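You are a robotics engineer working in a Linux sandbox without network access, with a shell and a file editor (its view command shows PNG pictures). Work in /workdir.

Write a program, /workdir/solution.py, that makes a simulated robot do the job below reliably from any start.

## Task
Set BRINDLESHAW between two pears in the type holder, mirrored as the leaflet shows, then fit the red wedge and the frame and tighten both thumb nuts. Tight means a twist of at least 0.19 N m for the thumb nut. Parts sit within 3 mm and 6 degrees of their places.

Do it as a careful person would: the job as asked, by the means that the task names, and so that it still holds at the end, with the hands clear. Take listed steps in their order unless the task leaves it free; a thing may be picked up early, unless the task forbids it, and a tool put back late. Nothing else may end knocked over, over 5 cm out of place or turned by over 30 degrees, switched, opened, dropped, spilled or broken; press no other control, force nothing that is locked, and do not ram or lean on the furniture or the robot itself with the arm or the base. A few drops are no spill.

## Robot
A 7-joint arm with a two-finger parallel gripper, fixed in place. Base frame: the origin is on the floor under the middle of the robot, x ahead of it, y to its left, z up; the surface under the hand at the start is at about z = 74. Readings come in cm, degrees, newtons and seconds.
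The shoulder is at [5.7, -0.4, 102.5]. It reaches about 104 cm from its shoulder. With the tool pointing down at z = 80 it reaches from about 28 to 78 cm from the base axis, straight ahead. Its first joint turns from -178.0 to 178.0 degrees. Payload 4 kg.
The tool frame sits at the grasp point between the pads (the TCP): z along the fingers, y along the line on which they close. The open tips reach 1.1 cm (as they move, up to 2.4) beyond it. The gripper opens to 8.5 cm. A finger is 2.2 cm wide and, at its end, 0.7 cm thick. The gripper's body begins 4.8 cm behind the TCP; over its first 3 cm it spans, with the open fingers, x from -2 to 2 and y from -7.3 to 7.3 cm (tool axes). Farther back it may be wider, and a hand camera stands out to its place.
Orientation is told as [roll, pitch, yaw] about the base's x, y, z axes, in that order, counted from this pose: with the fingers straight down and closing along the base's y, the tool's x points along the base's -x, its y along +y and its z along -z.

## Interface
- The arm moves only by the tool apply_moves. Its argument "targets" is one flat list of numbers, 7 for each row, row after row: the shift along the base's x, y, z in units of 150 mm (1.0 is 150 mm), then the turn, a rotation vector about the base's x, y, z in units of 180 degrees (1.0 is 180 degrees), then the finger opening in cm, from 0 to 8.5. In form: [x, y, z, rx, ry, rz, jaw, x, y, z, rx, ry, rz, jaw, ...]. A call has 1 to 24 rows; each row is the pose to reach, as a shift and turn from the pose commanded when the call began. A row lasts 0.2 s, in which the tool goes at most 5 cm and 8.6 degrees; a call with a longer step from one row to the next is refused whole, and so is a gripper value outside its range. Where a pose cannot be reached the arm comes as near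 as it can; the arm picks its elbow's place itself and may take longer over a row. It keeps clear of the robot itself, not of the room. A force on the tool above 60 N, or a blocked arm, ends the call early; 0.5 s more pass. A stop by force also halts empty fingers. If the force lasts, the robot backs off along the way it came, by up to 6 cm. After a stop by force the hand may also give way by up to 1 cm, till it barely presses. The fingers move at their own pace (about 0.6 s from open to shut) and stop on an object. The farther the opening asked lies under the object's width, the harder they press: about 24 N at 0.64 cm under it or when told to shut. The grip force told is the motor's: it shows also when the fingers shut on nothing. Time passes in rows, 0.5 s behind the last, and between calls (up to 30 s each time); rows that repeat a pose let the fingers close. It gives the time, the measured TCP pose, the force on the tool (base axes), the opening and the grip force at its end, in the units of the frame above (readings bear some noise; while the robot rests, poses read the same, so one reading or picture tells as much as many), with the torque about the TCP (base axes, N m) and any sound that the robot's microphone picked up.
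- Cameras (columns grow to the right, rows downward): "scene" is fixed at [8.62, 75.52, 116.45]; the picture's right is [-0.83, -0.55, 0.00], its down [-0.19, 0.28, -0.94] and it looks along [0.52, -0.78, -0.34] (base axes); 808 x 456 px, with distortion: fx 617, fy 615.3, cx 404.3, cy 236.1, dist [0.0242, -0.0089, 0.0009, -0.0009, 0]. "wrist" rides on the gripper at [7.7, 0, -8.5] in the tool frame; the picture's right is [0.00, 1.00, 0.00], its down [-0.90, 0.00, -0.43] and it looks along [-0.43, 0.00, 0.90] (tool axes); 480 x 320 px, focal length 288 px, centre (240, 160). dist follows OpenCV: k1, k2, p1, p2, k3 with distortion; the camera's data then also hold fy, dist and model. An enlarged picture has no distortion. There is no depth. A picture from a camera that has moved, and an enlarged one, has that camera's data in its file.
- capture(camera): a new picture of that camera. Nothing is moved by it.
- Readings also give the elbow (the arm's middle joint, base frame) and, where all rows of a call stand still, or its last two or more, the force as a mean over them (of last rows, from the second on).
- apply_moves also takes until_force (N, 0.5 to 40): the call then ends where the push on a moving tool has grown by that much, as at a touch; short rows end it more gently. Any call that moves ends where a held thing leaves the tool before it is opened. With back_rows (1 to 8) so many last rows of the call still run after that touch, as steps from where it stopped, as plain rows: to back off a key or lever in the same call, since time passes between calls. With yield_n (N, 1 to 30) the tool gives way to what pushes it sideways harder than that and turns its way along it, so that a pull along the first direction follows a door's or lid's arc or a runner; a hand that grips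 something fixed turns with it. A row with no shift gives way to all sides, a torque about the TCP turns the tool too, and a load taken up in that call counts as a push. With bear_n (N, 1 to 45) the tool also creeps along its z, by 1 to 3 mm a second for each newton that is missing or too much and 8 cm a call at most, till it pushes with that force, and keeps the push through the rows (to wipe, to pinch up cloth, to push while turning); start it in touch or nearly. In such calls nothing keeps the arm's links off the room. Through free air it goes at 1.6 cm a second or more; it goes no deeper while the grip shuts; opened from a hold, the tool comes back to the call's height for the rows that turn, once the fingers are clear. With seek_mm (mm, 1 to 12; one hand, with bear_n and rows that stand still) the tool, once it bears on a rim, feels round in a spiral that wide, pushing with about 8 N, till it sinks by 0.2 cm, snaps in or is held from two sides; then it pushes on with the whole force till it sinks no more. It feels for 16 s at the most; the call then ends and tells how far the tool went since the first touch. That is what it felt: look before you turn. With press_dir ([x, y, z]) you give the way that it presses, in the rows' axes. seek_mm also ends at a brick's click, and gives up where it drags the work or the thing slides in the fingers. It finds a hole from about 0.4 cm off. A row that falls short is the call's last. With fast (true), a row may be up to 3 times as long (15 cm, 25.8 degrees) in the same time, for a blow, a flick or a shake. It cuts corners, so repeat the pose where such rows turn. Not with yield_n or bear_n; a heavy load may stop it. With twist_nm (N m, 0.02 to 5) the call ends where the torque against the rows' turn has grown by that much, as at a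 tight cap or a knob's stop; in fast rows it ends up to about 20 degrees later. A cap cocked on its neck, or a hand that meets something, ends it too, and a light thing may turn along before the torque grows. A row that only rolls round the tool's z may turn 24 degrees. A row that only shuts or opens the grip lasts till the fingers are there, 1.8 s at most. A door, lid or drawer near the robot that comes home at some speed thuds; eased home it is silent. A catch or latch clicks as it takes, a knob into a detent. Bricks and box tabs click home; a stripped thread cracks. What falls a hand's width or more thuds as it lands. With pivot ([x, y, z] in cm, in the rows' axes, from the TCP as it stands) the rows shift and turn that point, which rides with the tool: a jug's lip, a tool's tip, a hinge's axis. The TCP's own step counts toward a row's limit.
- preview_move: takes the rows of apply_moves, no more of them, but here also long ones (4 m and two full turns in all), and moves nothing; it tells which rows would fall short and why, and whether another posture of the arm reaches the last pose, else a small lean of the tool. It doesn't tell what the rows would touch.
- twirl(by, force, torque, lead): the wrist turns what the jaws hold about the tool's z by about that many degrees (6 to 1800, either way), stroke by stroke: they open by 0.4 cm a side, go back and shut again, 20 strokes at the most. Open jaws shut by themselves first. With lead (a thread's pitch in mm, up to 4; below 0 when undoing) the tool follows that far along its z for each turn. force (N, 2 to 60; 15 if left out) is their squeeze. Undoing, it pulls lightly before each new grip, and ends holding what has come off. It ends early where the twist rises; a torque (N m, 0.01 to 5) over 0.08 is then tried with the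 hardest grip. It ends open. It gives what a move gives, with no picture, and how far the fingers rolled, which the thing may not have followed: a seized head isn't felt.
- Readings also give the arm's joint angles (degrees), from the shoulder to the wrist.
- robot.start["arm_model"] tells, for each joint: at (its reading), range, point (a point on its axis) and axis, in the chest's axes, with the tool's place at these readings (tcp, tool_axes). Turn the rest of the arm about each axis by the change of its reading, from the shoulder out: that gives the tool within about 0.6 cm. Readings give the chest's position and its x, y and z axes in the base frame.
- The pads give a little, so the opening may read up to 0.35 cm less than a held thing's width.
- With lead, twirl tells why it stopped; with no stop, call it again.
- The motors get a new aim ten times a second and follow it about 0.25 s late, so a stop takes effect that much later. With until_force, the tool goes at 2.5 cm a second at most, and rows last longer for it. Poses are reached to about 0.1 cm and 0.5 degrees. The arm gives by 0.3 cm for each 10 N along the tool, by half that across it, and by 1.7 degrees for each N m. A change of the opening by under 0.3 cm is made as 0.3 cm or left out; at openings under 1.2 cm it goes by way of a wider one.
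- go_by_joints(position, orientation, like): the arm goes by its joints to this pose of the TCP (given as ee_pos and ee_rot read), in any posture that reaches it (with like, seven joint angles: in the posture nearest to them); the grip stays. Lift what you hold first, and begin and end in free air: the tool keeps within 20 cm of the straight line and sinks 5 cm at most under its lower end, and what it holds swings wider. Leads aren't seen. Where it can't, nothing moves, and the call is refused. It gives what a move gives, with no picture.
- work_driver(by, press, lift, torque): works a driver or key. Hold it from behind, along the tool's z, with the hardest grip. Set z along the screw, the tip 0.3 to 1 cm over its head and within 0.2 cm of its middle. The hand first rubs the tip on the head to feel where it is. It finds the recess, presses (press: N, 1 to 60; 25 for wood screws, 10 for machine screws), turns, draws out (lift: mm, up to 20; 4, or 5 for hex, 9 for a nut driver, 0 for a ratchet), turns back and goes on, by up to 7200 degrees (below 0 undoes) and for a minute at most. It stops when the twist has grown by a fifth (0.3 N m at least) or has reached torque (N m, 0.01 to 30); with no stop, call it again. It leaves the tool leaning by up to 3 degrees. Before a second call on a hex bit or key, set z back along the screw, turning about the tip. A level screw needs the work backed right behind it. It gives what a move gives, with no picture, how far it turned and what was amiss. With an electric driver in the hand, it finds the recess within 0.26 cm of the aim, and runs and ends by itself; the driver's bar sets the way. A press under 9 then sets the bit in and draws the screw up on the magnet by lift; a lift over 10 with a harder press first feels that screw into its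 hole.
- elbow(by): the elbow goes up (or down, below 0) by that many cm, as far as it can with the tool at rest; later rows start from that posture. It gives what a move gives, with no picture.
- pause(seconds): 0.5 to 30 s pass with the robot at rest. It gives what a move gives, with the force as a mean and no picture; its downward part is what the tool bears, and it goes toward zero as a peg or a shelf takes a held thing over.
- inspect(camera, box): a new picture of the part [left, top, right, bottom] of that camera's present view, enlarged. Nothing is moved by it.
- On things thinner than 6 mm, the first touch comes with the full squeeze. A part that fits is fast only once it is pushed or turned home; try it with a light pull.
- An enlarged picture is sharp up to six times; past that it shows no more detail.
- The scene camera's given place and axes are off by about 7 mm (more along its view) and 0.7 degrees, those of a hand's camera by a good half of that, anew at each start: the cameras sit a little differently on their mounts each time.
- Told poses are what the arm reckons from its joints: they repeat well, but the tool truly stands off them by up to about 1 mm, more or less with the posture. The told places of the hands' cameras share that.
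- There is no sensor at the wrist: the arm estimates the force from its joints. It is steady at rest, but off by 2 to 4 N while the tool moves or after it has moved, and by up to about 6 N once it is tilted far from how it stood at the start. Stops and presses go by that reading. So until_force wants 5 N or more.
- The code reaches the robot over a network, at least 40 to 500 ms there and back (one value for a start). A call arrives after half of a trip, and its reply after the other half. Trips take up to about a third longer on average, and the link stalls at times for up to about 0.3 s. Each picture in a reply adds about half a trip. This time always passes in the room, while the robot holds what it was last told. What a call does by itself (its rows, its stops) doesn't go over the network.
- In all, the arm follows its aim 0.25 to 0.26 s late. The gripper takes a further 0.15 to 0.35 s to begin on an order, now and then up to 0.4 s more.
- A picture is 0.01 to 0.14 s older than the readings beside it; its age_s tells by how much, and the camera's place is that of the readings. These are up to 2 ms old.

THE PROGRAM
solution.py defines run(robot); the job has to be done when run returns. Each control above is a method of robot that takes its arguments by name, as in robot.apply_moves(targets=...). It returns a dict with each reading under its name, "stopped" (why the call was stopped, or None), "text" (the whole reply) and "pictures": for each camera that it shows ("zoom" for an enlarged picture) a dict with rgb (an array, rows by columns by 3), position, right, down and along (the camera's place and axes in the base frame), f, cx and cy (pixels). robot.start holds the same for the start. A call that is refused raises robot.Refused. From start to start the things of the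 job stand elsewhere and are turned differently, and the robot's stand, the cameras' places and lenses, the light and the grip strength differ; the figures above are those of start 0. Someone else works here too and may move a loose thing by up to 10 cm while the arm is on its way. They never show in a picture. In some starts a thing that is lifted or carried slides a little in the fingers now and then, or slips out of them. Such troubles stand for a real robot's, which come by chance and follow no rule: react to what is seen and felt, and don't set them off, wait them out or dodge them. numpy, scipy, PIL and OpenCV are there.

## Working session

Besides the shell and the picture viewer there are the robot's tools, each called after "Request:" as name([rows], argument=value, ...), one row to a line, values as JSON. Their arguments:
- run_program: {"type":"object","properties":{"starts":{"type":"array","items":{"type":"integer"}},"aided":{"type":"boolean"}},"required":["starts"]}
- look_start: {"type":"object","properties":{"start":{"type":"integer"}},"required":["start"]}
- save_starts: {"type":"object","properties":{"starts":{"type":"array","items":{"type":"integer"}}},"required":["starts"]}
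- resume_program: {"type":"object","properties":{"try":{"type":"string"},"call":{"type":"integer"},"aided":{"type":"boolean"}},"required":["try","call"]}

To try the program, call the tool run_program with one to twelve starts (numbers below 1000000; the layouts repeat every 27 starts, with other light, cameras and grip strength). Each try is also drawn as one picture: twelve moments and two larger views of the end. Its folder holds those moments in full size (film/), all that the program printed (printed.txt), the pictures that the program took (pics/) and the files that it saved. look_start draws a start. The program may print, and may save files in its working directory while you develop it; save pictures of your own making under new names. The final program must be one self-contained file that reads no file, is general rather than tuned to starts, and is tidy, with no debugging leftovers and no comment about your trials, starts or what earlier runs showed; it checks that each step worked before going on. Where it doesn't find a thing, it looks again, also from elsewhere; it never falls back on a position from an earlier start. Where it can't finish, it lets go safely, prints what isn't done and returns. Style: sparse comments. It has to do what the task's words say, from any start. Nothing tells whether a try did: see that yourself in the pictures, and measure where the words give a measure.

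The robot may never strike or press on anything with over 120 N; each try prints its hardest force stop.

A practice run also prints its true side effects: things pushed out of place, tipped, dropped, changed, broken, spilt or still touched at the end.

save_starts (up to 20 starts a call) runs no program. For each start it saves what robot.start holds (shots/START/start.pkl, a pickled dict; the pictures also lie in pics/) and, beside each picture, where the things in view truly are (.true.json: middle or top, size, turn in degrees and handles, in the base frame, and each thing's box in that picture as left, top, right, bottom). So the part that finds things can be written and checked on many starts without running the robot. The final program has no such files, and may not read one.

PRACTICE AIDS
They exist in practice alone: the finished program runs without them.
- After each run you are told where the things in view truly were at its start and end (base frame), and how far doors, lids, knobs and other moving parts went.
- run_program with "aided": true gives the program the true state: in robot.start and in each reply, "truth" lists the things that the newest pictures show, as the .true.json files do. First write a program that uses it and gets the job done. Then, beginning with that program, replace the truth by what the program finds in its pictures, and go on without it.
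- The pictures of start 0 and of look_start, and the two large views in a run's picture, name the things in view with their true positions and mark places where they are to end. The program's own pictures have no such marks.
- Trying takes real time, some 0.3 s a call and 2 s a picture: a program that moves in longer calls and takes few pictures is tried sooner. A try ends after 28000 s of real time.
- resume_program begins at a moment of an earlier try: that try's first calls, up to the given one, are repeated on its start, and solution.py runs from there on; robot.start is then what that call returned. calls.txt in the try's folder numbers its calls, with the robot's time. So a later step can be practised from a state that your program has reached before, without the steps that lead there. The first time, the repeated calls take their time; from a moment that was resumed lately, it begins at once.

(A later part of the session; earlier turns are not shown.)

View /workdir/tmp/c.png

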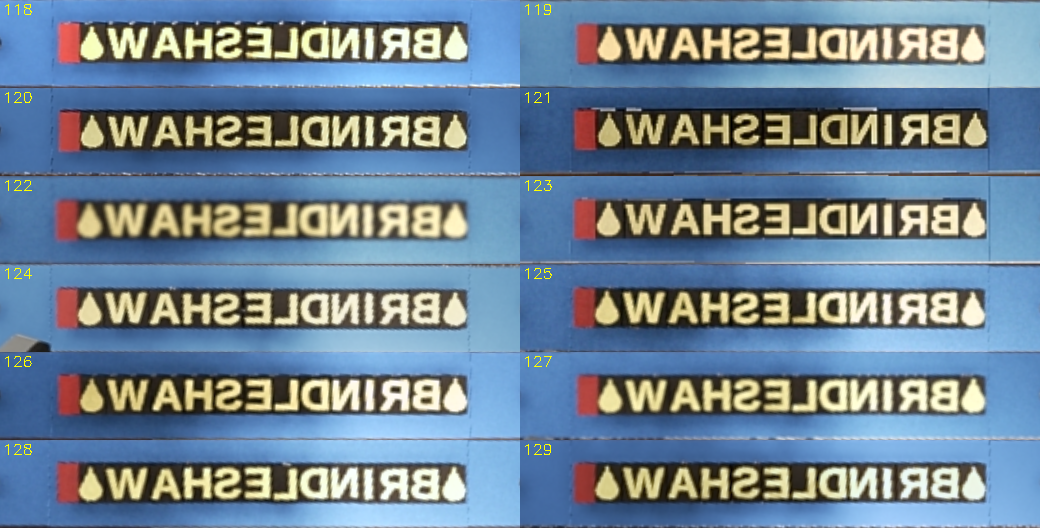

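Request:
run_program(starts=[5001,5012,5023,5034,5045,5056,5067,5078,5089,5100,5111,5122], aided=false)

```text
start 5001: the program ran to its end; ended at 1118 s after 487 calls; force stops 0; side effects: none; picture: runs/055_start5001/film.png
truly, at the start (base frame, cm): pear ornament middle [54.7, 21.4, 75.6], turned 83.0 degrees; letter b type middle [58.0, 14.1, 75.6], turned -10.0 degrees; letter r type middle [48.9, -43.2, 75.6], turned -56.0 degrees; letter i type middle [49.4, 23.4, 75.6], turned -115.0 degrees; letter n type middle [60.2, -49.0, 75.6], turned 140.0 degrees; letter d type middle [47.4, 18.1, 75.6], turned -113.0 degrees; letter l type middle [52.3, -47.8, 75.6], turned -152.0 degrees; letter e type middle [56.9, -44.4, 75.6], turned -48.0 degrees; letter s type middle [52.7, 16.1, 75.6], turned -101.0 degrees; letter h type middle [62.0, 24.8, 75.6], turned -122.0 degrees; letter a type middle [51.4, 28.8, 75.6], turned 163.0 degrees; letter w type middle [56.7, 26.8, 75.6], turned -124.0 degrees; pear ornament middle [55.6, -52.4, 75.6], turned -50.0 degrees; locking wedge middle [47.7, -51.2, 75.4], turned 36.0 degrees; locking frame middle [63.1, -13.1, 75.7], turned -94.0 degrees; thumb nut middle [70.0, -0.4, 74.5], turned -111.0 degrees
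truly, at the end (base frame, cm): pear ornament middle [51.5, -19.8, 77.2], turned -90.0 degrees; letter b type middle [51.5, -18.3, 77.2], turned -90.0 degrees; letter r type middle [51.5, -16.7, 77.2], turned -90.0 degrees; letter i type middle [51.5, -15.4, 77.2], turned -90.0 degrees; letter n type middle [51.5, -14.2, 77.2], turned -90.0 degrees; letter d type middle [51.5, -12.7, 77.2], turned -90.0 degrees; letter l type middle [51.5, -11.3, 77.2], turned -90.0 degrees; letter e type middle [51.5, -9.9, 77.2], turned -90.0 degrees; letter s type middle [51.5, -8.4, 77.2], turned -90.0 degrees; letter h type middle [51.5, -6.9, 77.2], turned -90.0 degrees; letter a type middle [51.5, -5.3, 77.2], turned -90.0 degrees; letter w type middle [51.5, -3.3, 77.2], turned -90.0 degrees; pear ornament middle [51.5, -1.5, 77.2], turned -90.0 degrees; locking wedge middle [51.5, -0.3, 77.0], turned 90.0 degrees; locking frame middle [51.5, -10.0, 76.9], turned -90.0 degrees; thumb nut middle [51.5, -24.0, 77.7], turned 18.0 degrees
Trying again: B left the fingers
Trying again: I left the fingers
Done: the line is set and wedged, the frame is on and both nuts are tight.

start 5012: the program ran to its end; ended at 1105 s after 459 calls; force stops 0; side effects: none; picture: runs/055_start5012/film.png
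truly, at the start (base frame, cm): pear ornament middle [52.8, 22.5, 75.6], turned 109.0 degrees; letter b type middle [59.0, 17.4, 75.6], turned 16.0 degrees; letter r type middle [48.0, -42.9, 75.6], turned -131.0 degrees; letter i type middle [47.1, 22.0, 75.6], turned -89.0 degrees; letter n type middle [45.2, -55.4, 75.6], turned 65.0 degrees; letter d type middle [47.7, 16.3, 75.6], turned -87.0 degrees; letter l type middle [44.4, -47.4, 75.6], turned 133.0 degrees; letter e type middle [48.8, -51.0, 75.6], turned -123.0 degrees; letter s type middle [53.3, 16.9, 75.6], turned -75.0 degrees; letter h type middle [57.9, 28.7, 75.6], turned -96.0 degrees; letter a type middle [46.6, 27.7, 75.6], turned -171.0 degrees; letter w type middle [52.3, 28.2, 75.6], turned -98.0 degrees; pear ornament middle [40.8, -51.8, 75.6], turned -125.0 degrees; locking wedge middle [39.9, -43.8, 75.4], turned -39.0 degrees; locking frame middle [61.6, -8.6, 75.7], turned -95.0 degrees; thumb nut middle [70.5, 4.2, 74.5], turned -118.0 degrees
truly, at the end (base frame, cm): pear ornament middle [51.5, -1.4, 77.2], turned -90.0 degrees; letter b type middle [51.5, -18.3, 77.2], turned -90.0 degrees; letter r type middle [51.5, -16.7, 77.2], turned -90.0 degrees; letter i type middle [51.5, -15.5, 77.2], turned -90.0 degrees; letter n type middle [51.5, -14.3, 77.2], turned -90.0 degrees; letter d type middle [51.5, -12.7, 77.2], turned -90.0 degrees; letter l type middle [51.5, -11.3, 77.2], turned -90.0 degrees; letter e type middle [51.5, -9.9, 77.2], turned -90.0 degrees; letter s type middle [51.5, -8.4, 77.2], turned -90.0 degrees; letter h type middle [51.5, -6.9, 77.2], turned -90.0 degrees; letter a type middle [51.5, -5.3, 77.2], turned -90.0 degrees; letter w type middle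 [51.5, -3.3, 77.2], turned -90.0 degrees; pear ornament middle [51.5, -19.8, 77.2], turned -90.0 degrees; locking wedge middle [51.5, -0.1, 77.0], turned -90.0 degrees; locking frame middle [51.5, -10.1, 76.9], turned -90.0 degrees; thumb nut middle [51.5, -24.0, 77.7], turned 50.0 degrees
Trying again: nut left the fingers
Done: the line is set and wedged, the frame is on and both nuts are tight.

start 5023: the program ran to its end; ended at 1231 s after 499 calls; force stops 0; side effects: none; picture: runs/055_start5023/film.png
truly, at the start (base frame, cm): pear ornament middle [55.2, 13.3, 75.6], turned 113.0 degrees; letter b type middle [61.8, 8.7, 75.6], turned 21.0 degrees; letter r type middle [54.0, -50.1, 75.6], turned -126.0 degrees; letter i type middle [49.6, 12.4, 75.6], turned -84.0 degrees; letter n type middle [52.6, -62.7, 75.6], turned 71.0 degrees; letter d type middle [50.5, 6.8, 75.6], turned -83.0 degrees; letter l type middle [50.9, -54.8, 75.6], turned 138.0 degrees; letter e type middle [55.7, -57.9, 75.6], turned -117.0 degrees; letter s type middle [56.2, 7.7, 75.6], turned -71.0 degrees; letter h type middle [59.8, 19.9, 75.6], turned -91.0 degrees; letter a type middle [48.6, 18.0, 75.6], turned -167.0 degrees; letter w type middle [54.2, 19.0, 75.6], turned -93.0 degrees; pear ornament middle [47.8, -59.6, 75.6], turned -119.0 degrees; locking wedge middle [46.1, -51.7, 75.4], turned -33.0 degrees; locking frame middle [63.0, -21.8, 75.7], turned -94.0 degrees; thumb nut middle [69.4, -8.1, 74.5], turned -103.0 degrees
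truly, at the end (base frame, cm): pear ornament middle [51.5, -29.8, 77.2], turned -90.0 degrees; letter b type middle [51.5, -28.3, 77.2], turned -90.0 degrees; letter r type middle [51.5, -26.7, 77.2], turned -90.0 degrees; letter i type middle [51.5, -25.4, 77.2], turned -90.0 degrees; letter n type middle [51.5, -24.2, 77.2], turned -90.0 degrees; letter d type middle [51.5, -22.7, 77.2], turned -90.0 degrees; letter l type middle [51.5, -21.3, 77.2], turned -90.0 degrees; letter e type middle [51.5, -19.9, 77.2], turned -90.0 degrees; letter s type middle [51.5, -18.4, 77.2], turned -90.0 degrees; letter h type middle [51.5, -16.8, 77.2], turned -90.0 degrees; letter a type middle [51.5, -15.3, 77.2], turned -90.0 degrees; letter w type middle [51.5, -13.3, 77.2], turned -90.0 degrees; pear ornament middle [51.5, -11.5, 77.2], turned -90.0 degrees; locking wedge middle [51.5, -10.1, 77.0], turned -90.0 degrees; locking frame middle [51.5, -20.0, 76.9], turned -90.0 degrees; thumb nut middle [51.5, -34.0, 77.7], turned 18.0 degrees
Done: the line is set and wedged, the frame is on and both nuts are tight.

start 5034: the program ran to its end; ended at 1194 s after 477 calls; force stops 0; side effects: none; picture: runs/055_start5034/film.png
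truly, at the start (base frame, cm): pear ornament middle [60.7, 24.0, 75.6], turned 118.0 degrees; letter b type middle [67.6, 19.9, 75.6], turned 26.0 degrees; letter r type middle [55.8, -38.9, 75.6], turned -104.0 degrees; letter i type middle [55.1, 22.5, 75.6], turned -79.0 degrees; letter n type middle [59.0, -51.2, 75.6], turned 92.0 degrees; letter d type middle [56.6, 17.0, 75.6], turned -78.0 degrees; letter l type middle [54.6, -44.5, 75.6], turned 160.0 degrees; letter e type middle [60.2, -45.6, 75.6], turned -96.0 degrees; letter s type middle [62.1, 18.5, 75.6], turned -66.0 degrees; letter h type middle [64.7, 31.0, 75.6], turned -86.0 degrees; letter a type middle [53.7, 28.0, 75.6], turned -162.0 degrees; letter w type middle [59.2, 29.5, 75.6], turned -88.0 degrees; pear ornament middle [53.5, -50.1, 75.6], turned -98.0 degrees; locking wedge middle [49.1, -43.3, 75.4], turned -12.0 degrees; locking frame middle [68.6, -13.2, 75.7], turned -106.0 degrees; thumb nut middle [64.3, 8.0, 74.5], turned -69.0 degrees
truly, at the end (base frame, cm): pear ornament middle [56.5, -19.8, 77.2], turned -90.0 degrees; letter b type middle [56.5, -18.3, 77.2], turned -90.0 degrees; letter r type middle [56.5, -16.7, 77.2], turned -90.0 degrees; letter i type middle [56.5, -15.5, 77.2], turned -90.0 degrees; letter n type middle [56.5, -14.2, 77.2], turned -90.0 degrees; letter d type middle [56.5, -12.7, 77.2], turned -90.0 degrees; letter l type middle [56.5, -11.2, 77.2], turned -90.0 degrees; letter e type middle [56.5, -9.8, 77.2], turned -90.0 degrees; letter s type middle [56.5, -8.3, 77.2], turned -90.0 degrees; letter h type middle [56.5, -6.8, 77.2], turned -90.0 degrees; letter a type middle [56.5, -5.2, 77.2], turned -90.0 degrees; letter w type middle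 [56.5, -3.2, 77.2], turned -90.0 degrees; pear ornament middle [56.5, -1.4, 77.2], turned -90.0 degrees; locking wedge middle [56.5, -0.1, 77.0], turned -90.0 degrees; locking frame middle [56.6, -10.0, 76.9], turned -90.0 degrees; thumb nut middle [56.5, -24.0, 77.7], turned -18.0 degrees
Trying again: the fingers did not close on nut
Done: the line is set and wedged, the frame is on and both nuts are tight.

start 5045: the program ran to its end; ended at 1370 s after 500 calls; force stops 0; side effects: none; picture: runs/055_start5045/film.png
truly, at the start (base frame, cm): pear ornament middle [53.1, 29.6, 75.6], turned 99.0 degrees; letter b type middle [58.4, 23.5, 75.6], turned 7.0 degrees; letter r type middle [58.5, -36.4, 75.6], turned -74.0 degrees; letter i type middle [47.4, 30.0, 75.6], turned -98.0 degrees; letter n type middle [67.5, -45.3, 75.6], turned 123.0 degrees; letter d type middle [47.0, 24.3, 75.6], turned -96.0 degrees; letter l type middle [60.3, -41.8, 75.6], turned -170.0 degrees; letter e type middle [65.7, -39.9, 75.6], turned -66.0 degrees; letter s type middle [52.7, 23.9, 75.6], turned -84.0 degrees; letter h type middle [59.2, 34.9, 75.6], turned -105.0 degrees; letter a type middle [47.8, 35.7, 75.6], turned 180.0 degrees; letter w type middle [53.5, 35.3, 75.6], turned -107.0 degrees; pear ornament middle [62.1, -47.2, 75.6], turned -67.0 degrees; locking wedge middle [54.9, -43.6, 75.4], turned 18.0 degrees; locking frame middle [64.0, -1.0, 75.7], turned -91.0 degrees; thumb nut middle [70.4, 14.6, 74.5], turned 172.0 degrees
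truly, at the end (base frame, cm): pear ornament middle [51.5, -14.7, 77.2], turned -90.0 degrees; letter b type middle [51.5, -13.3, 77.2], turned -90.0 degrees; letter r type middle [51.5, -11.7, 77.2], turned -90.0 degrees; letter i type middle [51.5, -10.4, 77.2], turned -90.0 degrees; letter n type middle [51.5, -9.2, 77.2], turned -90.0 degrees; letter d type middle [51.5, -7.7, 77.2], turned -90.0 degrees; letter l type middle [51.5, -6.3, 77.2], turned -90.0 degrees; letter e type middle [51.5, -4.9, 77.2], turned -90.0 degrees; letter s type middle [51.5, -3.4, 77.2], turned -90.0 degrees; letter h type middle [51.5, -1.9, 77.2], turned -90.0 degrees; letter a type middle [51.5, -0.3, 77.2], turned -90.0 degrees; letter w type middle [51.5, 1.7, 77.2], turned -90.0 degrees; pear ornament middle [51.5, 3.5, 77.2], turned -90.0 degrees; locking wedge middle [51.5, 4.7, 77.0], turned 90.0 degrees; locking frame middle [51.6, -5.1, 76.9], turned -90.0 degrees; thumb nut middle [51.5, -19.0, 77.7], turned -150.0 degrees
Trying again: * left the fingers
Done: the line is set and wedged, the frame is on and both nuts are tight.

start 5056: the program ran to its end; ended at 1229 s after 593 calls; force stops 0; side effects: none; picture: runs/055_start5056/film.png
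truly, at the start (base frame, cm): pear ornament middle [57.9, 29.5, 75.6], turned 121.0 degrees; letter b type middle [65.1, 25.8, 75.6], turned 29.0 degrees; letter r type middle [66.3, -33.9, 75.6], turned -92.0 degrees; letter i type middle [52.5, 27.7, 75.6], turned -76.0 degrees; letter n type middle [72.1, -45.3, 75.6], turned 104.0 degrees; letter d type middle [54.2, 22.3, 75.6], turned -75.0 degrees; letter l type middle [66.3, -39.6, 75.6], turned 172.0 degrees; letter e type middle [72.0, -39.6, 75.6], turned -84.0 degrees; letter s type middle [59.7, 24.1, 75.6], turned -63.0 degrees; letter h type middle [61.6, 36.7, 75.6], turned -83.0 degrees; letter a type middle [50.7, 33.2, 75.6], turned -159.0 degrees; letter w type middle [56.2, 34.9, 75.6], turned -85.0 degrees; pear ornament middle [66.4, -45.3, 75.6], turned -86.0 degrees; locking wedge middle [60.6, -39.6, 75.4], turned 0.0 degrees; locking frame middle [70.9, -10.7, 75.7], turned -89.0 degrees; thumb nut middle [71.8, 9.0, 74.5], turned -65.0 degrees
truly, at the end (base frame, cm): pear ornament middle [61.5, -14.7, 77.2], turned -90.0 degrees; letter b type middle [61.5, -13.3, 77.2], turned -90.0 degrees; letter r type middle [61.5, -11.7, 77.2], turned -90.0 degrees; letter i type middle [61.5, -10.4, 77.2], turned -90.0 degrees; letter n type middle [61.5, -9.2, 77.2], turned -90.0 degrees; letter d type middle [61.5, -7.7, 77.2], turned -90.0 degrees; letter l type middle [61.5, -6.3, 77.2], turned -90.0 degrees; letter e type middle [61.5, -4.9, 77.2], turned -90.0 degrees; letter s type middle [61.5, -3.4, 77.2], turned -90.0 degrees; letter h type middle [61.5, -1.9, 77.2], turned -90.0 degrees; letter a type middle [61.5, -0.3, 77.2], turned -90.0 degrees; letter w type middle [61.5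, 1.7, 77.2], turned -90.0 degrees; pear ornament middle [61.5, 3.5, 77.2], turned -90.0 degrees; locking wedge middle [61.5, 4.7, 77.0], turned 90.0 degrees; locking frame middle [61.6, -5.1, 76.9], turned -90.0 degrees; thumb nut middle [61.5, 9.0, 77.7], turned 22.0 degrees
Done: the line is set and wedged, the frame is on and both nuts are tight.

start 5067: the program ran to its end; ended at 1023 s after 440 calls; force stops 0; side effects: none; picture: runs/055_start5067/film.png
truly, at the start (base frame, cm): pear ornament middle [50.0, 29.5, 75.6], turned 115.0 degrees; letter b type middle [56.8, 25.2, 75.6], turned 23.0 degrees; letter r type middle [50.2, -31.7, 75.6], turned -109.0 degrees; letter i type middle [44.4, 28.3, 75.6], turned -82.0 degrees; letter n type middle [52.6, -44.2, 75.6], turned 88.0 degrees; letter d type middle [45.6, 22.7, 75.6], turned -80.0 degrees; letter l type middle [48.7, -37.2, 75.6], turned 155.0 degrees; letter e type middle [54.1, -38.7, 75.6], turned -100.0 degrees; letter s type middle [51.2, 23.9, 75.6], turned -68.0 degrees; letter h type middle [54.4, 36.3, 75.6], turned -89.0 degrees; letter a type middle [43.2, 33.9, 75.6], turned -164.0 degrees; letter w type middle [48.8, 35.1, 75.6], turned -91.0 degrees; pear ornament middle [47.1, -42.6, 75.6], turned -102.0 degrees; locking wedge middle [43.2, -35.6, 75.4], turned -16.0 degrees; locking frame middle [62.2, -2.2, 75.7], turned -96.0 degrees; thumb nut middle [68.2, 19.1, 74.5], turned 112.0 degrees
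truly, at the end (base frame, cm): pear ornament middle [51.5, -14.8, 77.2], turned -90.0 degrees; letter b type middle [51.5, -13.3, 77.2], turned -90.0 degrees; letter r type middle [51.5, -11.7, 77.2], turned -90.0 degrees; letter i type middle [51.5, -10.4, 77.2], turned -90.0 degrees; letter n type middle [51.5, -9.2, 77.2], turned -90.0 degrees; letter d type middle [51.5, -7.7, 77.2], turned -90.0 degrees; letter l type middle [51.5, -6.3, 77.2], turned -90.0 degrees; letter e type middle [51.5, -4.9, 77.2], turned -90.0 degrees; letter s type middle [51.5, -3.4, 77.2], turned -90.0 degrees; letter h type middle [51.5, -1.9, 77.2], turned -90.0 degrees; letter a type middle [51.5, -0.3, 77.2], turned -90.0 degrees; letter w type middle [51.5, 1.7, 77.2], turned -90.0 degrees; pear ornament middle [51.5, 3.5, 77.2], turned -90.0 degrees; locking wedge middle [51.5, 4.7, 77.0], turned -90.0 degrees; locking frame middle [51.6, -5.1, 76.9], turned -90.0 degrees; thumb nut middle [51.5, 9.0, 77.7], turned 160.0 degrees
Trying again: nut left the fingers
Done: the line is set and wedged, the frame is on and both nuts are tight.

start 5078: the program ran to its end; ended at 1069 s after 436 calls; force stops 0; side effects: none; picture: runs/055_start5078/film.png
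truly, at the start (base frame, cm): pear ornament middle [59.0, 24.9, 75.6], turned 78.0 degrees; letter b type middle [61.7, 17.3, 75.6], turned -14.0 degrees; letter r type middle [48.3, -34.0, 75.6], turned -105.0 degrees; letter i type middle [53.8, 27.4, 75.6], turned -120.0 degrees; letter n type middle [51.3, -46.4, 75.6], turned 91.0 degrees; letter d type middle [51.4, 22.2, 75.6], turned -118.0 degrees; letter l type middle [47.0, -39.6, 75.6], turned 159.0 degrees; letter e type middle [52.6, -40.9, 75.6], turned -97.0 degrees; letter s type middle [56.5, 19.8, 75.6], turned -106.0 degrees; letter h type middle [66.6, 27.7, 75.6], turned -126.0 degrees; letter a type middle [56.3, 32.5, 75.6], turned 158.0 degrees; letter w type middle [61.4, 30.1, 75.6], turned -128.0 degrees; pear ornament middle [45.8, -45.2, 75.6], turned -99.0 degrees; locking wedge middle [41.5, -38.3, 75.4], turned -13.0 degrees; locking frame middle [61.1, -8.1, 75.7], turned -92.0 degrees; thumb nut middle [69.7, 0.2, 74.5], turned -44.0 degrees
truly, at the end (base frame, cm): pear ornament middle [51.5, -1.4, 77.2], turned -90.0 degrees; letter b type middle [51.5, -18.3, 77.2], turned -90.0 degrees; letter r type middle [51.5, -16.7, 77.2], turned -90.0 degrees; letter i type middle [51.5, -15.4, 77.2], turned -90.0 degrees; letter n type middle [51.5, -14.2, 77.2], turned -90.0 degrees; letter d type middle [51.5, -12.7, 77.2], turned -90.0 degrees; letter l type middle [51.5, -11.2, 77.2], turned -90.0 degrees; letter e type middle [51.5, -9.8, 77.2], turned -90.0 degrees; letter s type middle [51.5, -8.4, 77.2], turned -90.0 degrees; letter h type middle [51.5, -6.8, 77.2], turned -90.0 degrees; letter a type middle [51.5, -5.3, 77.2], turned -90.0 degrees; letter w type middle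 [51.5, -3.3, 77.2], turned -90.0 degrees; pear ornament middle [51.5, -19.8, 77.2], turned -90.0 degrees; locking wedge middle [51.5, -0.2, 77.0], turned -90.0 degrees; locking frame middle [51.5, -10.1, 76.9], turned -90.0 degrees; thumb nut middle [51.5, -24.0, 77.7], turned 18.0 degrees
Done: the line is set and wedged, the frame is on and both nuts are tight.

start 5089: the program ran to its end; ended at 1132 s after 482 calls; force stops 0; side effects: none; picture: runs/055_start5089/film.png
truly, at the start (base frame, cm): pear ornament middle [51.4, 34.6, 75.6], turned 122.0 degrees; letter b type middle [58.7, 31.1, 75.6], turned 30.0 degrees; letter r type middle [60.4, -28.7, 75.6], turned -90.0 degrees; letter i type middle [46.0, 32.7, 75.6], turned -75.0 degrees; letter n type middle [66.5, -39.9, 75.6], turned 106.0 degrees; letter d type middle [47.9, 27.3, 75.6], turned -73.0 degrees; letter l type middle [60.6, -34.4, 75.6], turned 174.0 degrees; letter e type middle [66.3, -34.2, 75.6], turned -82.0 degrees; letter s type middle [53.3, 29.2, 75.6], turned -61.0 degrees; letter h type middle [54.9, 41.9, 75.6], turned -82.0 degrees; letter a type middle [44.2, 38.1, 75.6], turned -157.0 degrees; letter w type middle [49.5, 40.0, 75.6], turned -84.0 degrees; pear ornament middle [60.8, -40.1, 75.6], turned -84.0 degrees; locking wedge middle [54.9, -34.6, 75.4], turned 2.0 degrees; locking frame middle [67.8, 0.3, 75.7], turned -85.0 degrees; thumb nut middle [75.7, 13.3, 74.5], turned -113.0 degrees
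truly, at the end (base frame, cm): pear ornament middle [56.5, -9.7, 77.2], turned -90.0 degrees; letter b type middle [56.5, -8.3, 77.2], turned -90.0 degrees; letter r type middle [56.5, -6.7, 77.2], turned -90.0 degrees; letter i type middle [56.5, -5.4, 77.2], turned -90.0 degrees; letter n type middle [56.5, -4.2, 77.2], turned -90.0 degrees; letter d type middle [56.5, -2.7, 77.2], turned -90.0 degrees; letter l type middle [56.5, -1.3, 77.2], turned -90.0 degrees; letter e type middle [56.5, 0.1, 77.2], turned -90.0 degrees; letter s type middle [56.5, 1.6, 77.2], turned -90.0 degrees; letter h type middle [56.5, 3.1, 77.2], turned -90.0 degrees; letter a type middle [56.5, 4.7, 77.2], turned -90.0 degrees; letter w type middle [56.5, 6.7, 77.2], turned -90.0 degrees; pear ornament middle [56.5, 8.5, 77.2], turned -90.0 degrees; locking wedge middle [56.5, 9.7, 77.0], turned 90.0 degrees; locking frame middle [56.5, -0.1, 76.9], turned -90.0 degrees; thumb nut middle [56.5, -14.0, 77.7], turned 11.0 degrees
Trying again: the fingers met something on their way to R
Trying again: nut left the fingers
Done: the line is set and wedged, the frame is on and both nuts are tight.

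start 5100: the program ran to its end; ended at 1237 s after 628 calls; force stops 0; side effects: none; picture: runs/055_start5100/film.png
truly, at the start (base frame, cm): pear ornament middle [64.4, 23.5, 75.6], turned 118.0 degrees; letter b type middle [71.3, 19.4, 75.6], turned 26.0 degrees; letter r type middle [66.6, -34.6, 75.6], turned -93.0 degrees; letter i type middle [58.9, 22.1, 75.6], turned -80.0 degrees; letter n type middle [72.3, -46.1, 75.6], turned 104.0 degrees; letter d type middle [60.3, 16.5, 75.6], turned -78.0 degrees; letter l type middle [66.6, -40.3, 75.6], turned 171.0 degrees; letter e type middle [72.3, -40.4, 75.6], turned -84.0 degrees; letter s type middle [65.8, 18.0, 75.6], turned -66.0 degrees; letter h type middle [68.5, 30.4, 75.6], turned -86.0 degrees; letter a type middle [57.4, 27.6, 75.6], turned -162.0 degrees; letter w type middle [62.9, 29.0, 75.6], turned -88.0 degrees; pear ornament middle [66.6, -46.0, 75.6], turned -86.0 degrees; locking wedge middle [60.9, -40.3, 75.4], turned 0.0 degrees; locking frame middle [66.9, -6.4, 75.7], turned -89.0 degrees; thumb nut middle [73.8, 5.2, 74.5], turned -85.0 degrees
truly, at the end (base frame, cm): pear ornament middle [56.5, -19.7, 77.2], turned -90.0 degrees; letter b type middle [56.5, -18.3, 77.2], turned -90.0 degrees; letter r type middle [56.5, -16.7, 77.2], turned -90.0 degrees; letter i type middle [56.5, -15.4, 77.2], turned -90.0 degrees; letter n type middle [56.5, -14.2, 77.2], turned -90.0 degrees; letter d type middle [56.5, -12.7, 77.2], turned -90.0 degrees; letter l type middle [56.5, -11.3, 77.2], turned -90.0 degrees; letter e type middle [56.5, -9.9, 77.2], turned -90.0 degrees; letter s type middle [56.5, -8.4, 77.2], turned -90.0 degrees; letter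 h type middle [56.5, -6.9, 77.2], turned -90.0 degrees; letter a type middle [56.5, -5.3, 77.2], turned -90.0 degrees; letter w type middle [56.5, -3.4, 77.2], turned -90.0 degrees; pear ornament middle [56.5, -1.5, 77.2], turned -90.0 degrees; locking wedge middle [56.5, -0.3, 77.0], turned -90.0 degrees; locking frame middle [56.6, -10.0, 76.9], turned -90.0 degrees; thumb nut middle [56.5, 4.0, 77.7], turned 58.0 degrees
Trying again: the fingers met something on their way to R
Trying again: N left the fingers
Done: the line is set and wedged, the frame is on and both nuts are tight.

start 5111: the program ran to its end; ended at 1498 s after 570 calls; force stops 0; side effects: none; picture: runs/055_start5111/film.png
truly, at the start (base frame, cm): pear ornament middle [46.7, 24.9, 75.6], turned 100.0 degrees; letter b type middle [52.1, 18.9, 75.6], turned 8.0 degrees; letter r type middle [51.1, -31.4, 75.6], turned -113.0 degrees; letter i type middle [41.0, 25.1, 75.6], turned -97.0 degrees; letter n type middle [52.5, -44.1, 75.6], turned 84.0 degrees; letter d type middle [40.7, 19.4, 75.6], turned -95.0 degrees; letter l type middle [49.2, -36.8, 75.6], turned 151.0 degrees; letter e type middle [54.5, -38.8, 75.6], turned -104.0 degrees; letter s type middle [46.4, 19.2, 75.6], turned -83.0 degrees; letter h type middle [52.6, 30.3, 75.6], turned -104.0 degrees; letter a type middle [41.2, 30.8, 75.6], turned -179.0 degrees; letter w type middle [46.9, 30.5, 75.6], turned -106.0 degrees; pear ornament middle [47.2, -42.1, 75.6], turned -106.0 degrees; locking wedge middle [43.8, -34.8, 75.4], turned -21.0 degrees; locking frame middle [64.0, 0.0, 75.7], turned -92.0 degrees; thumb nut middle [72.6, 10.2, 74.5], turned -90.0 degrees
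truly, at the end (base frame, cm): pear ornament middle [51.5, -14.7, 77.2], turned -90.0 degrees; letter b type middle [51.5, -13.2, 77.2], turned -90.0 degrees; letter r type middle [51.5, -11.7, 77.2], turned -90.0 degrees; letter i type middle [51.5, -10.4, 77.2], turned -90.0 degrees; letter n type middle [51.5, -9.2, 77.2], turned -90.0 degrees; letter d type middle [51.5, -7.7, 77.2], turned -90.0 degrees; letter l type middle [51.5, -6.2, 77.2], turned -90.0 degrees; letter e type middle [51.5, -4.8, 77.2], turned -90.0 degrees; letter s type middle [51.5, -3.3, 77.2], turned -90.0 degrees; letter h type middle [51.5, -1.8, 77.2], turned -90.0 degrees; letter a type middle [51.5, -0.2, 77.2], turned -90.0 degrees; letter w type middle [51.5, 1.7, 77.2], turned -90.0 degrees; pear ornament middle [51.5, 3.5, 77.2], turned -90.0 degrees; locking wedge middle [51.5, 4.8, 77.0], turned -90.0 degrees; locking frame middle [51.5, -5.1, 76.9], turned -90.0 degrees; thumb nut middle [51.5, -19.0, 77.7], turned 121.0 degrees
Trying again: B left the fingers
Trying again: the fingers met something on their way to B
Trying again: the fingers met something on their way to B
Trying again: R left the fingers
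Trying again: * left the fingers
Done: the line is set and wedged, the frame is on and both nuts are tight.

start 5122: the program ran to its end; ended at 1098 s after 453 calls; force stops 0; side effects: none; picture: runs/055_start5122/film.png
truly, at the start (base frame, cm): pear ornament middle [52.9, 25.9, 75.6], turned 95.0 degrees; letter b type middle [57.7, 19.5, 75.6], turned 3.0 degrees; letter r type middle [49.7, -35.8, 75.6], turned -78.0 degrees; letter i type middle [47.2, 26.7, 75.6], turned -102.0 degrees; letter n type middle [58.1, -45.4, 75.6], turned 119.0 degrees; letter d type middle [46.4, 21.0, 75.6], turned -100.0 degrees; letter l type middle [51.1, -41.3, 75.6], turned -174.0 degrees; letter e type middle [56.6, -39.9, 75.6], turned -70.0 degrees; letter s type middle [52.1, 20.2, 75.6], turned -88.0 degrees; letter h type middle [59.3, 30.8, 75.6], turned -109.0 degrees; letter a type middle [48.0, 32.3, 75.6], turned 176.0 degrees; letter w type middle [53.6, 31.5, 75.6], turned -111.0 degrees; pear ornament middle [52.6, -46.9, 75.6], turned -71.0 degrees; locking wedge middle [45.6, -42.8, 75.4], turned 14.0 degrees; locking frame middle [63.3, -10.2, 75.7], turned -96.0 degrees; thumb nut middle [72.3, -0.9, 74.5], turned -65.0 degrees
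truly, at the end (base frame, cm): pear ornament middle [51.5, -1.5, 77.2], turned -90.0 degrees; letter b type middle [51.5, -18.3, 77.2], turned -90.0 degrees; letter r type middle [51.5, -16.7, 77.2], turned -90.0 degrees; letter i type middle [51.5, -15.4, 77.2], turned -90.0 degrees; letter n type middle [51.5, -14.2, 77.2], turned -90.0 degrees; letter d type middle [51.5, -12.7, 77.2], turned -90.0 degrees; letter l type middle [51.5, -11.3, 77.2], turned -90.0 degrees; letter e type middle [51.5, -9.9, 77.2], turned -90.0 degrees; letter s type middle [51.5, -8.4, 77.2], turned -90.0 degrees; letter h type middle [51.5, -6.9, 77.2], turned -90.0 degrees; letter a type middle [51.5, -5.3, 77.2], turned -90.0 degrees; letter w type middle [51.5, -3.3, 77.2], turned -90.0 degrees; pear ornament middle [51.5, -19.7, 77.2], turned -90.0 degrees; locking wedge middle [51.5, -0.3, 77.0], turned 90.0 degrees; locking frame middle [51.6, -10.1, 76.9], turned -90.0 degrees; thumb nut middle [51.5, -24.0, 77.7], turned 63.0 degrees
Done: the line is set and wedged, the frame is on and both nuts are tight.
```

```bash
cd /workdir && python3 tmp/nuts4.py 055; cmp solution.py runs/055_start5122/solution.py && cmp solution.py runs/054_start118/solution.py && echo same; cat runs/05[45]_start*/printed.txt | sed 's/Trying again: .* left the fingers/slip/; s/way to .*/way/' | sort | uniq -c; grep -l "left the fingers" runs/05[45]_start*/printed.txt | wc -l; grep -c "DBG\|open(" solution.py
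```

```text
055_start5001 calibrations 1 nut offset mm, fit {-1: (0.4, 0.94), 1: (0.3, 0.96)}
055_start5012 calibrations 1 nut offset mm, fit {-1: (0.4, 0.91), 1: (0.4, 0.91)}
055_start5023 calibrations 1 nut offset mm, fit {-1: (0.2, 0.79), 1: (0.0, 0.82)}
055_start5034 calibrations 1 nut offset mm, fit {-1: (0.1, 0.86), 1: (0.5, 0.82)}
055_start5045 calibrations 1 nut offset mm, fit {-1: (0.1, 0.85), 1: (0.5, 0.77)}
055_start5056 calibrations 1 nut offset mm, fit {-1: (0.5, 0.77), 1: (0.5, 0.8)}
055_start5067 calibrations 1 nut offset mm, fit {-1: (0.3, 0.84), 1: (0.4, 0.79)}
055_start5078 calibrations 1 nut offset mm, fit {-1: (0.7, 0.96), 1: (0.8, 0.91)}
055_start5089 calibrations 1 nut offset mm, fit {-1: (0.3, 0.76), 1: (0.5, 0.72)}
055_start5100 calibrations 1 nut offset mm, fit {-1: (0.4, 0.83), 1: (0.4, 0.72)}
055_start5111 calibrations 1 nut offset mm, fit {-1: (0.5, 0.8), 1: (0.6, 0.84)}
055_start5122 calibrations 1 nut offset mm, fit {-1: (0.2, 0.81), 1: (0.3, 0.74)}
same
     24 Done: the line is set and wedged, the frame is on and both nuts are tight.
      1 Trying again: the fingers did not close on nut
      4 Trying again: the fingers met something on their way
     16 slip
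10
0
```

View /workdir/tmp/c.png

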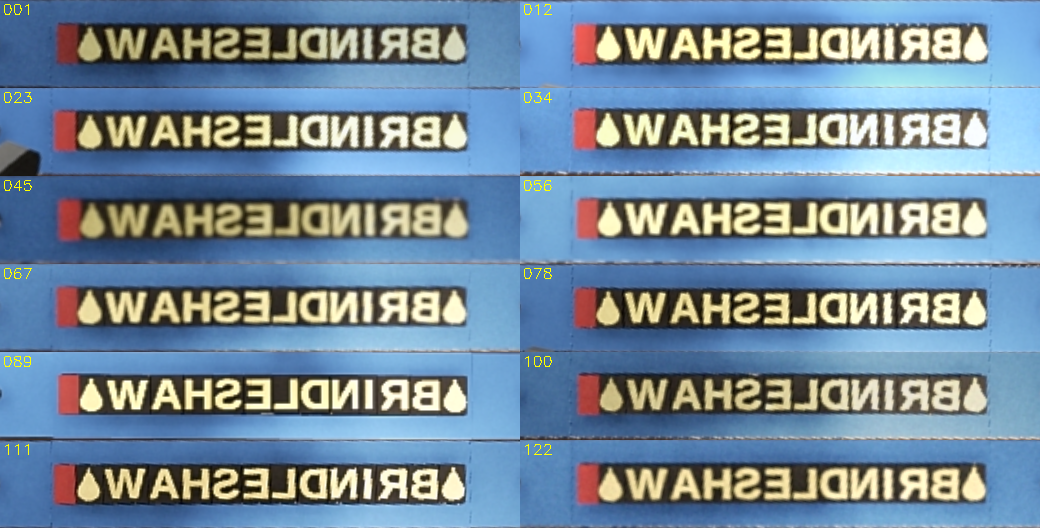

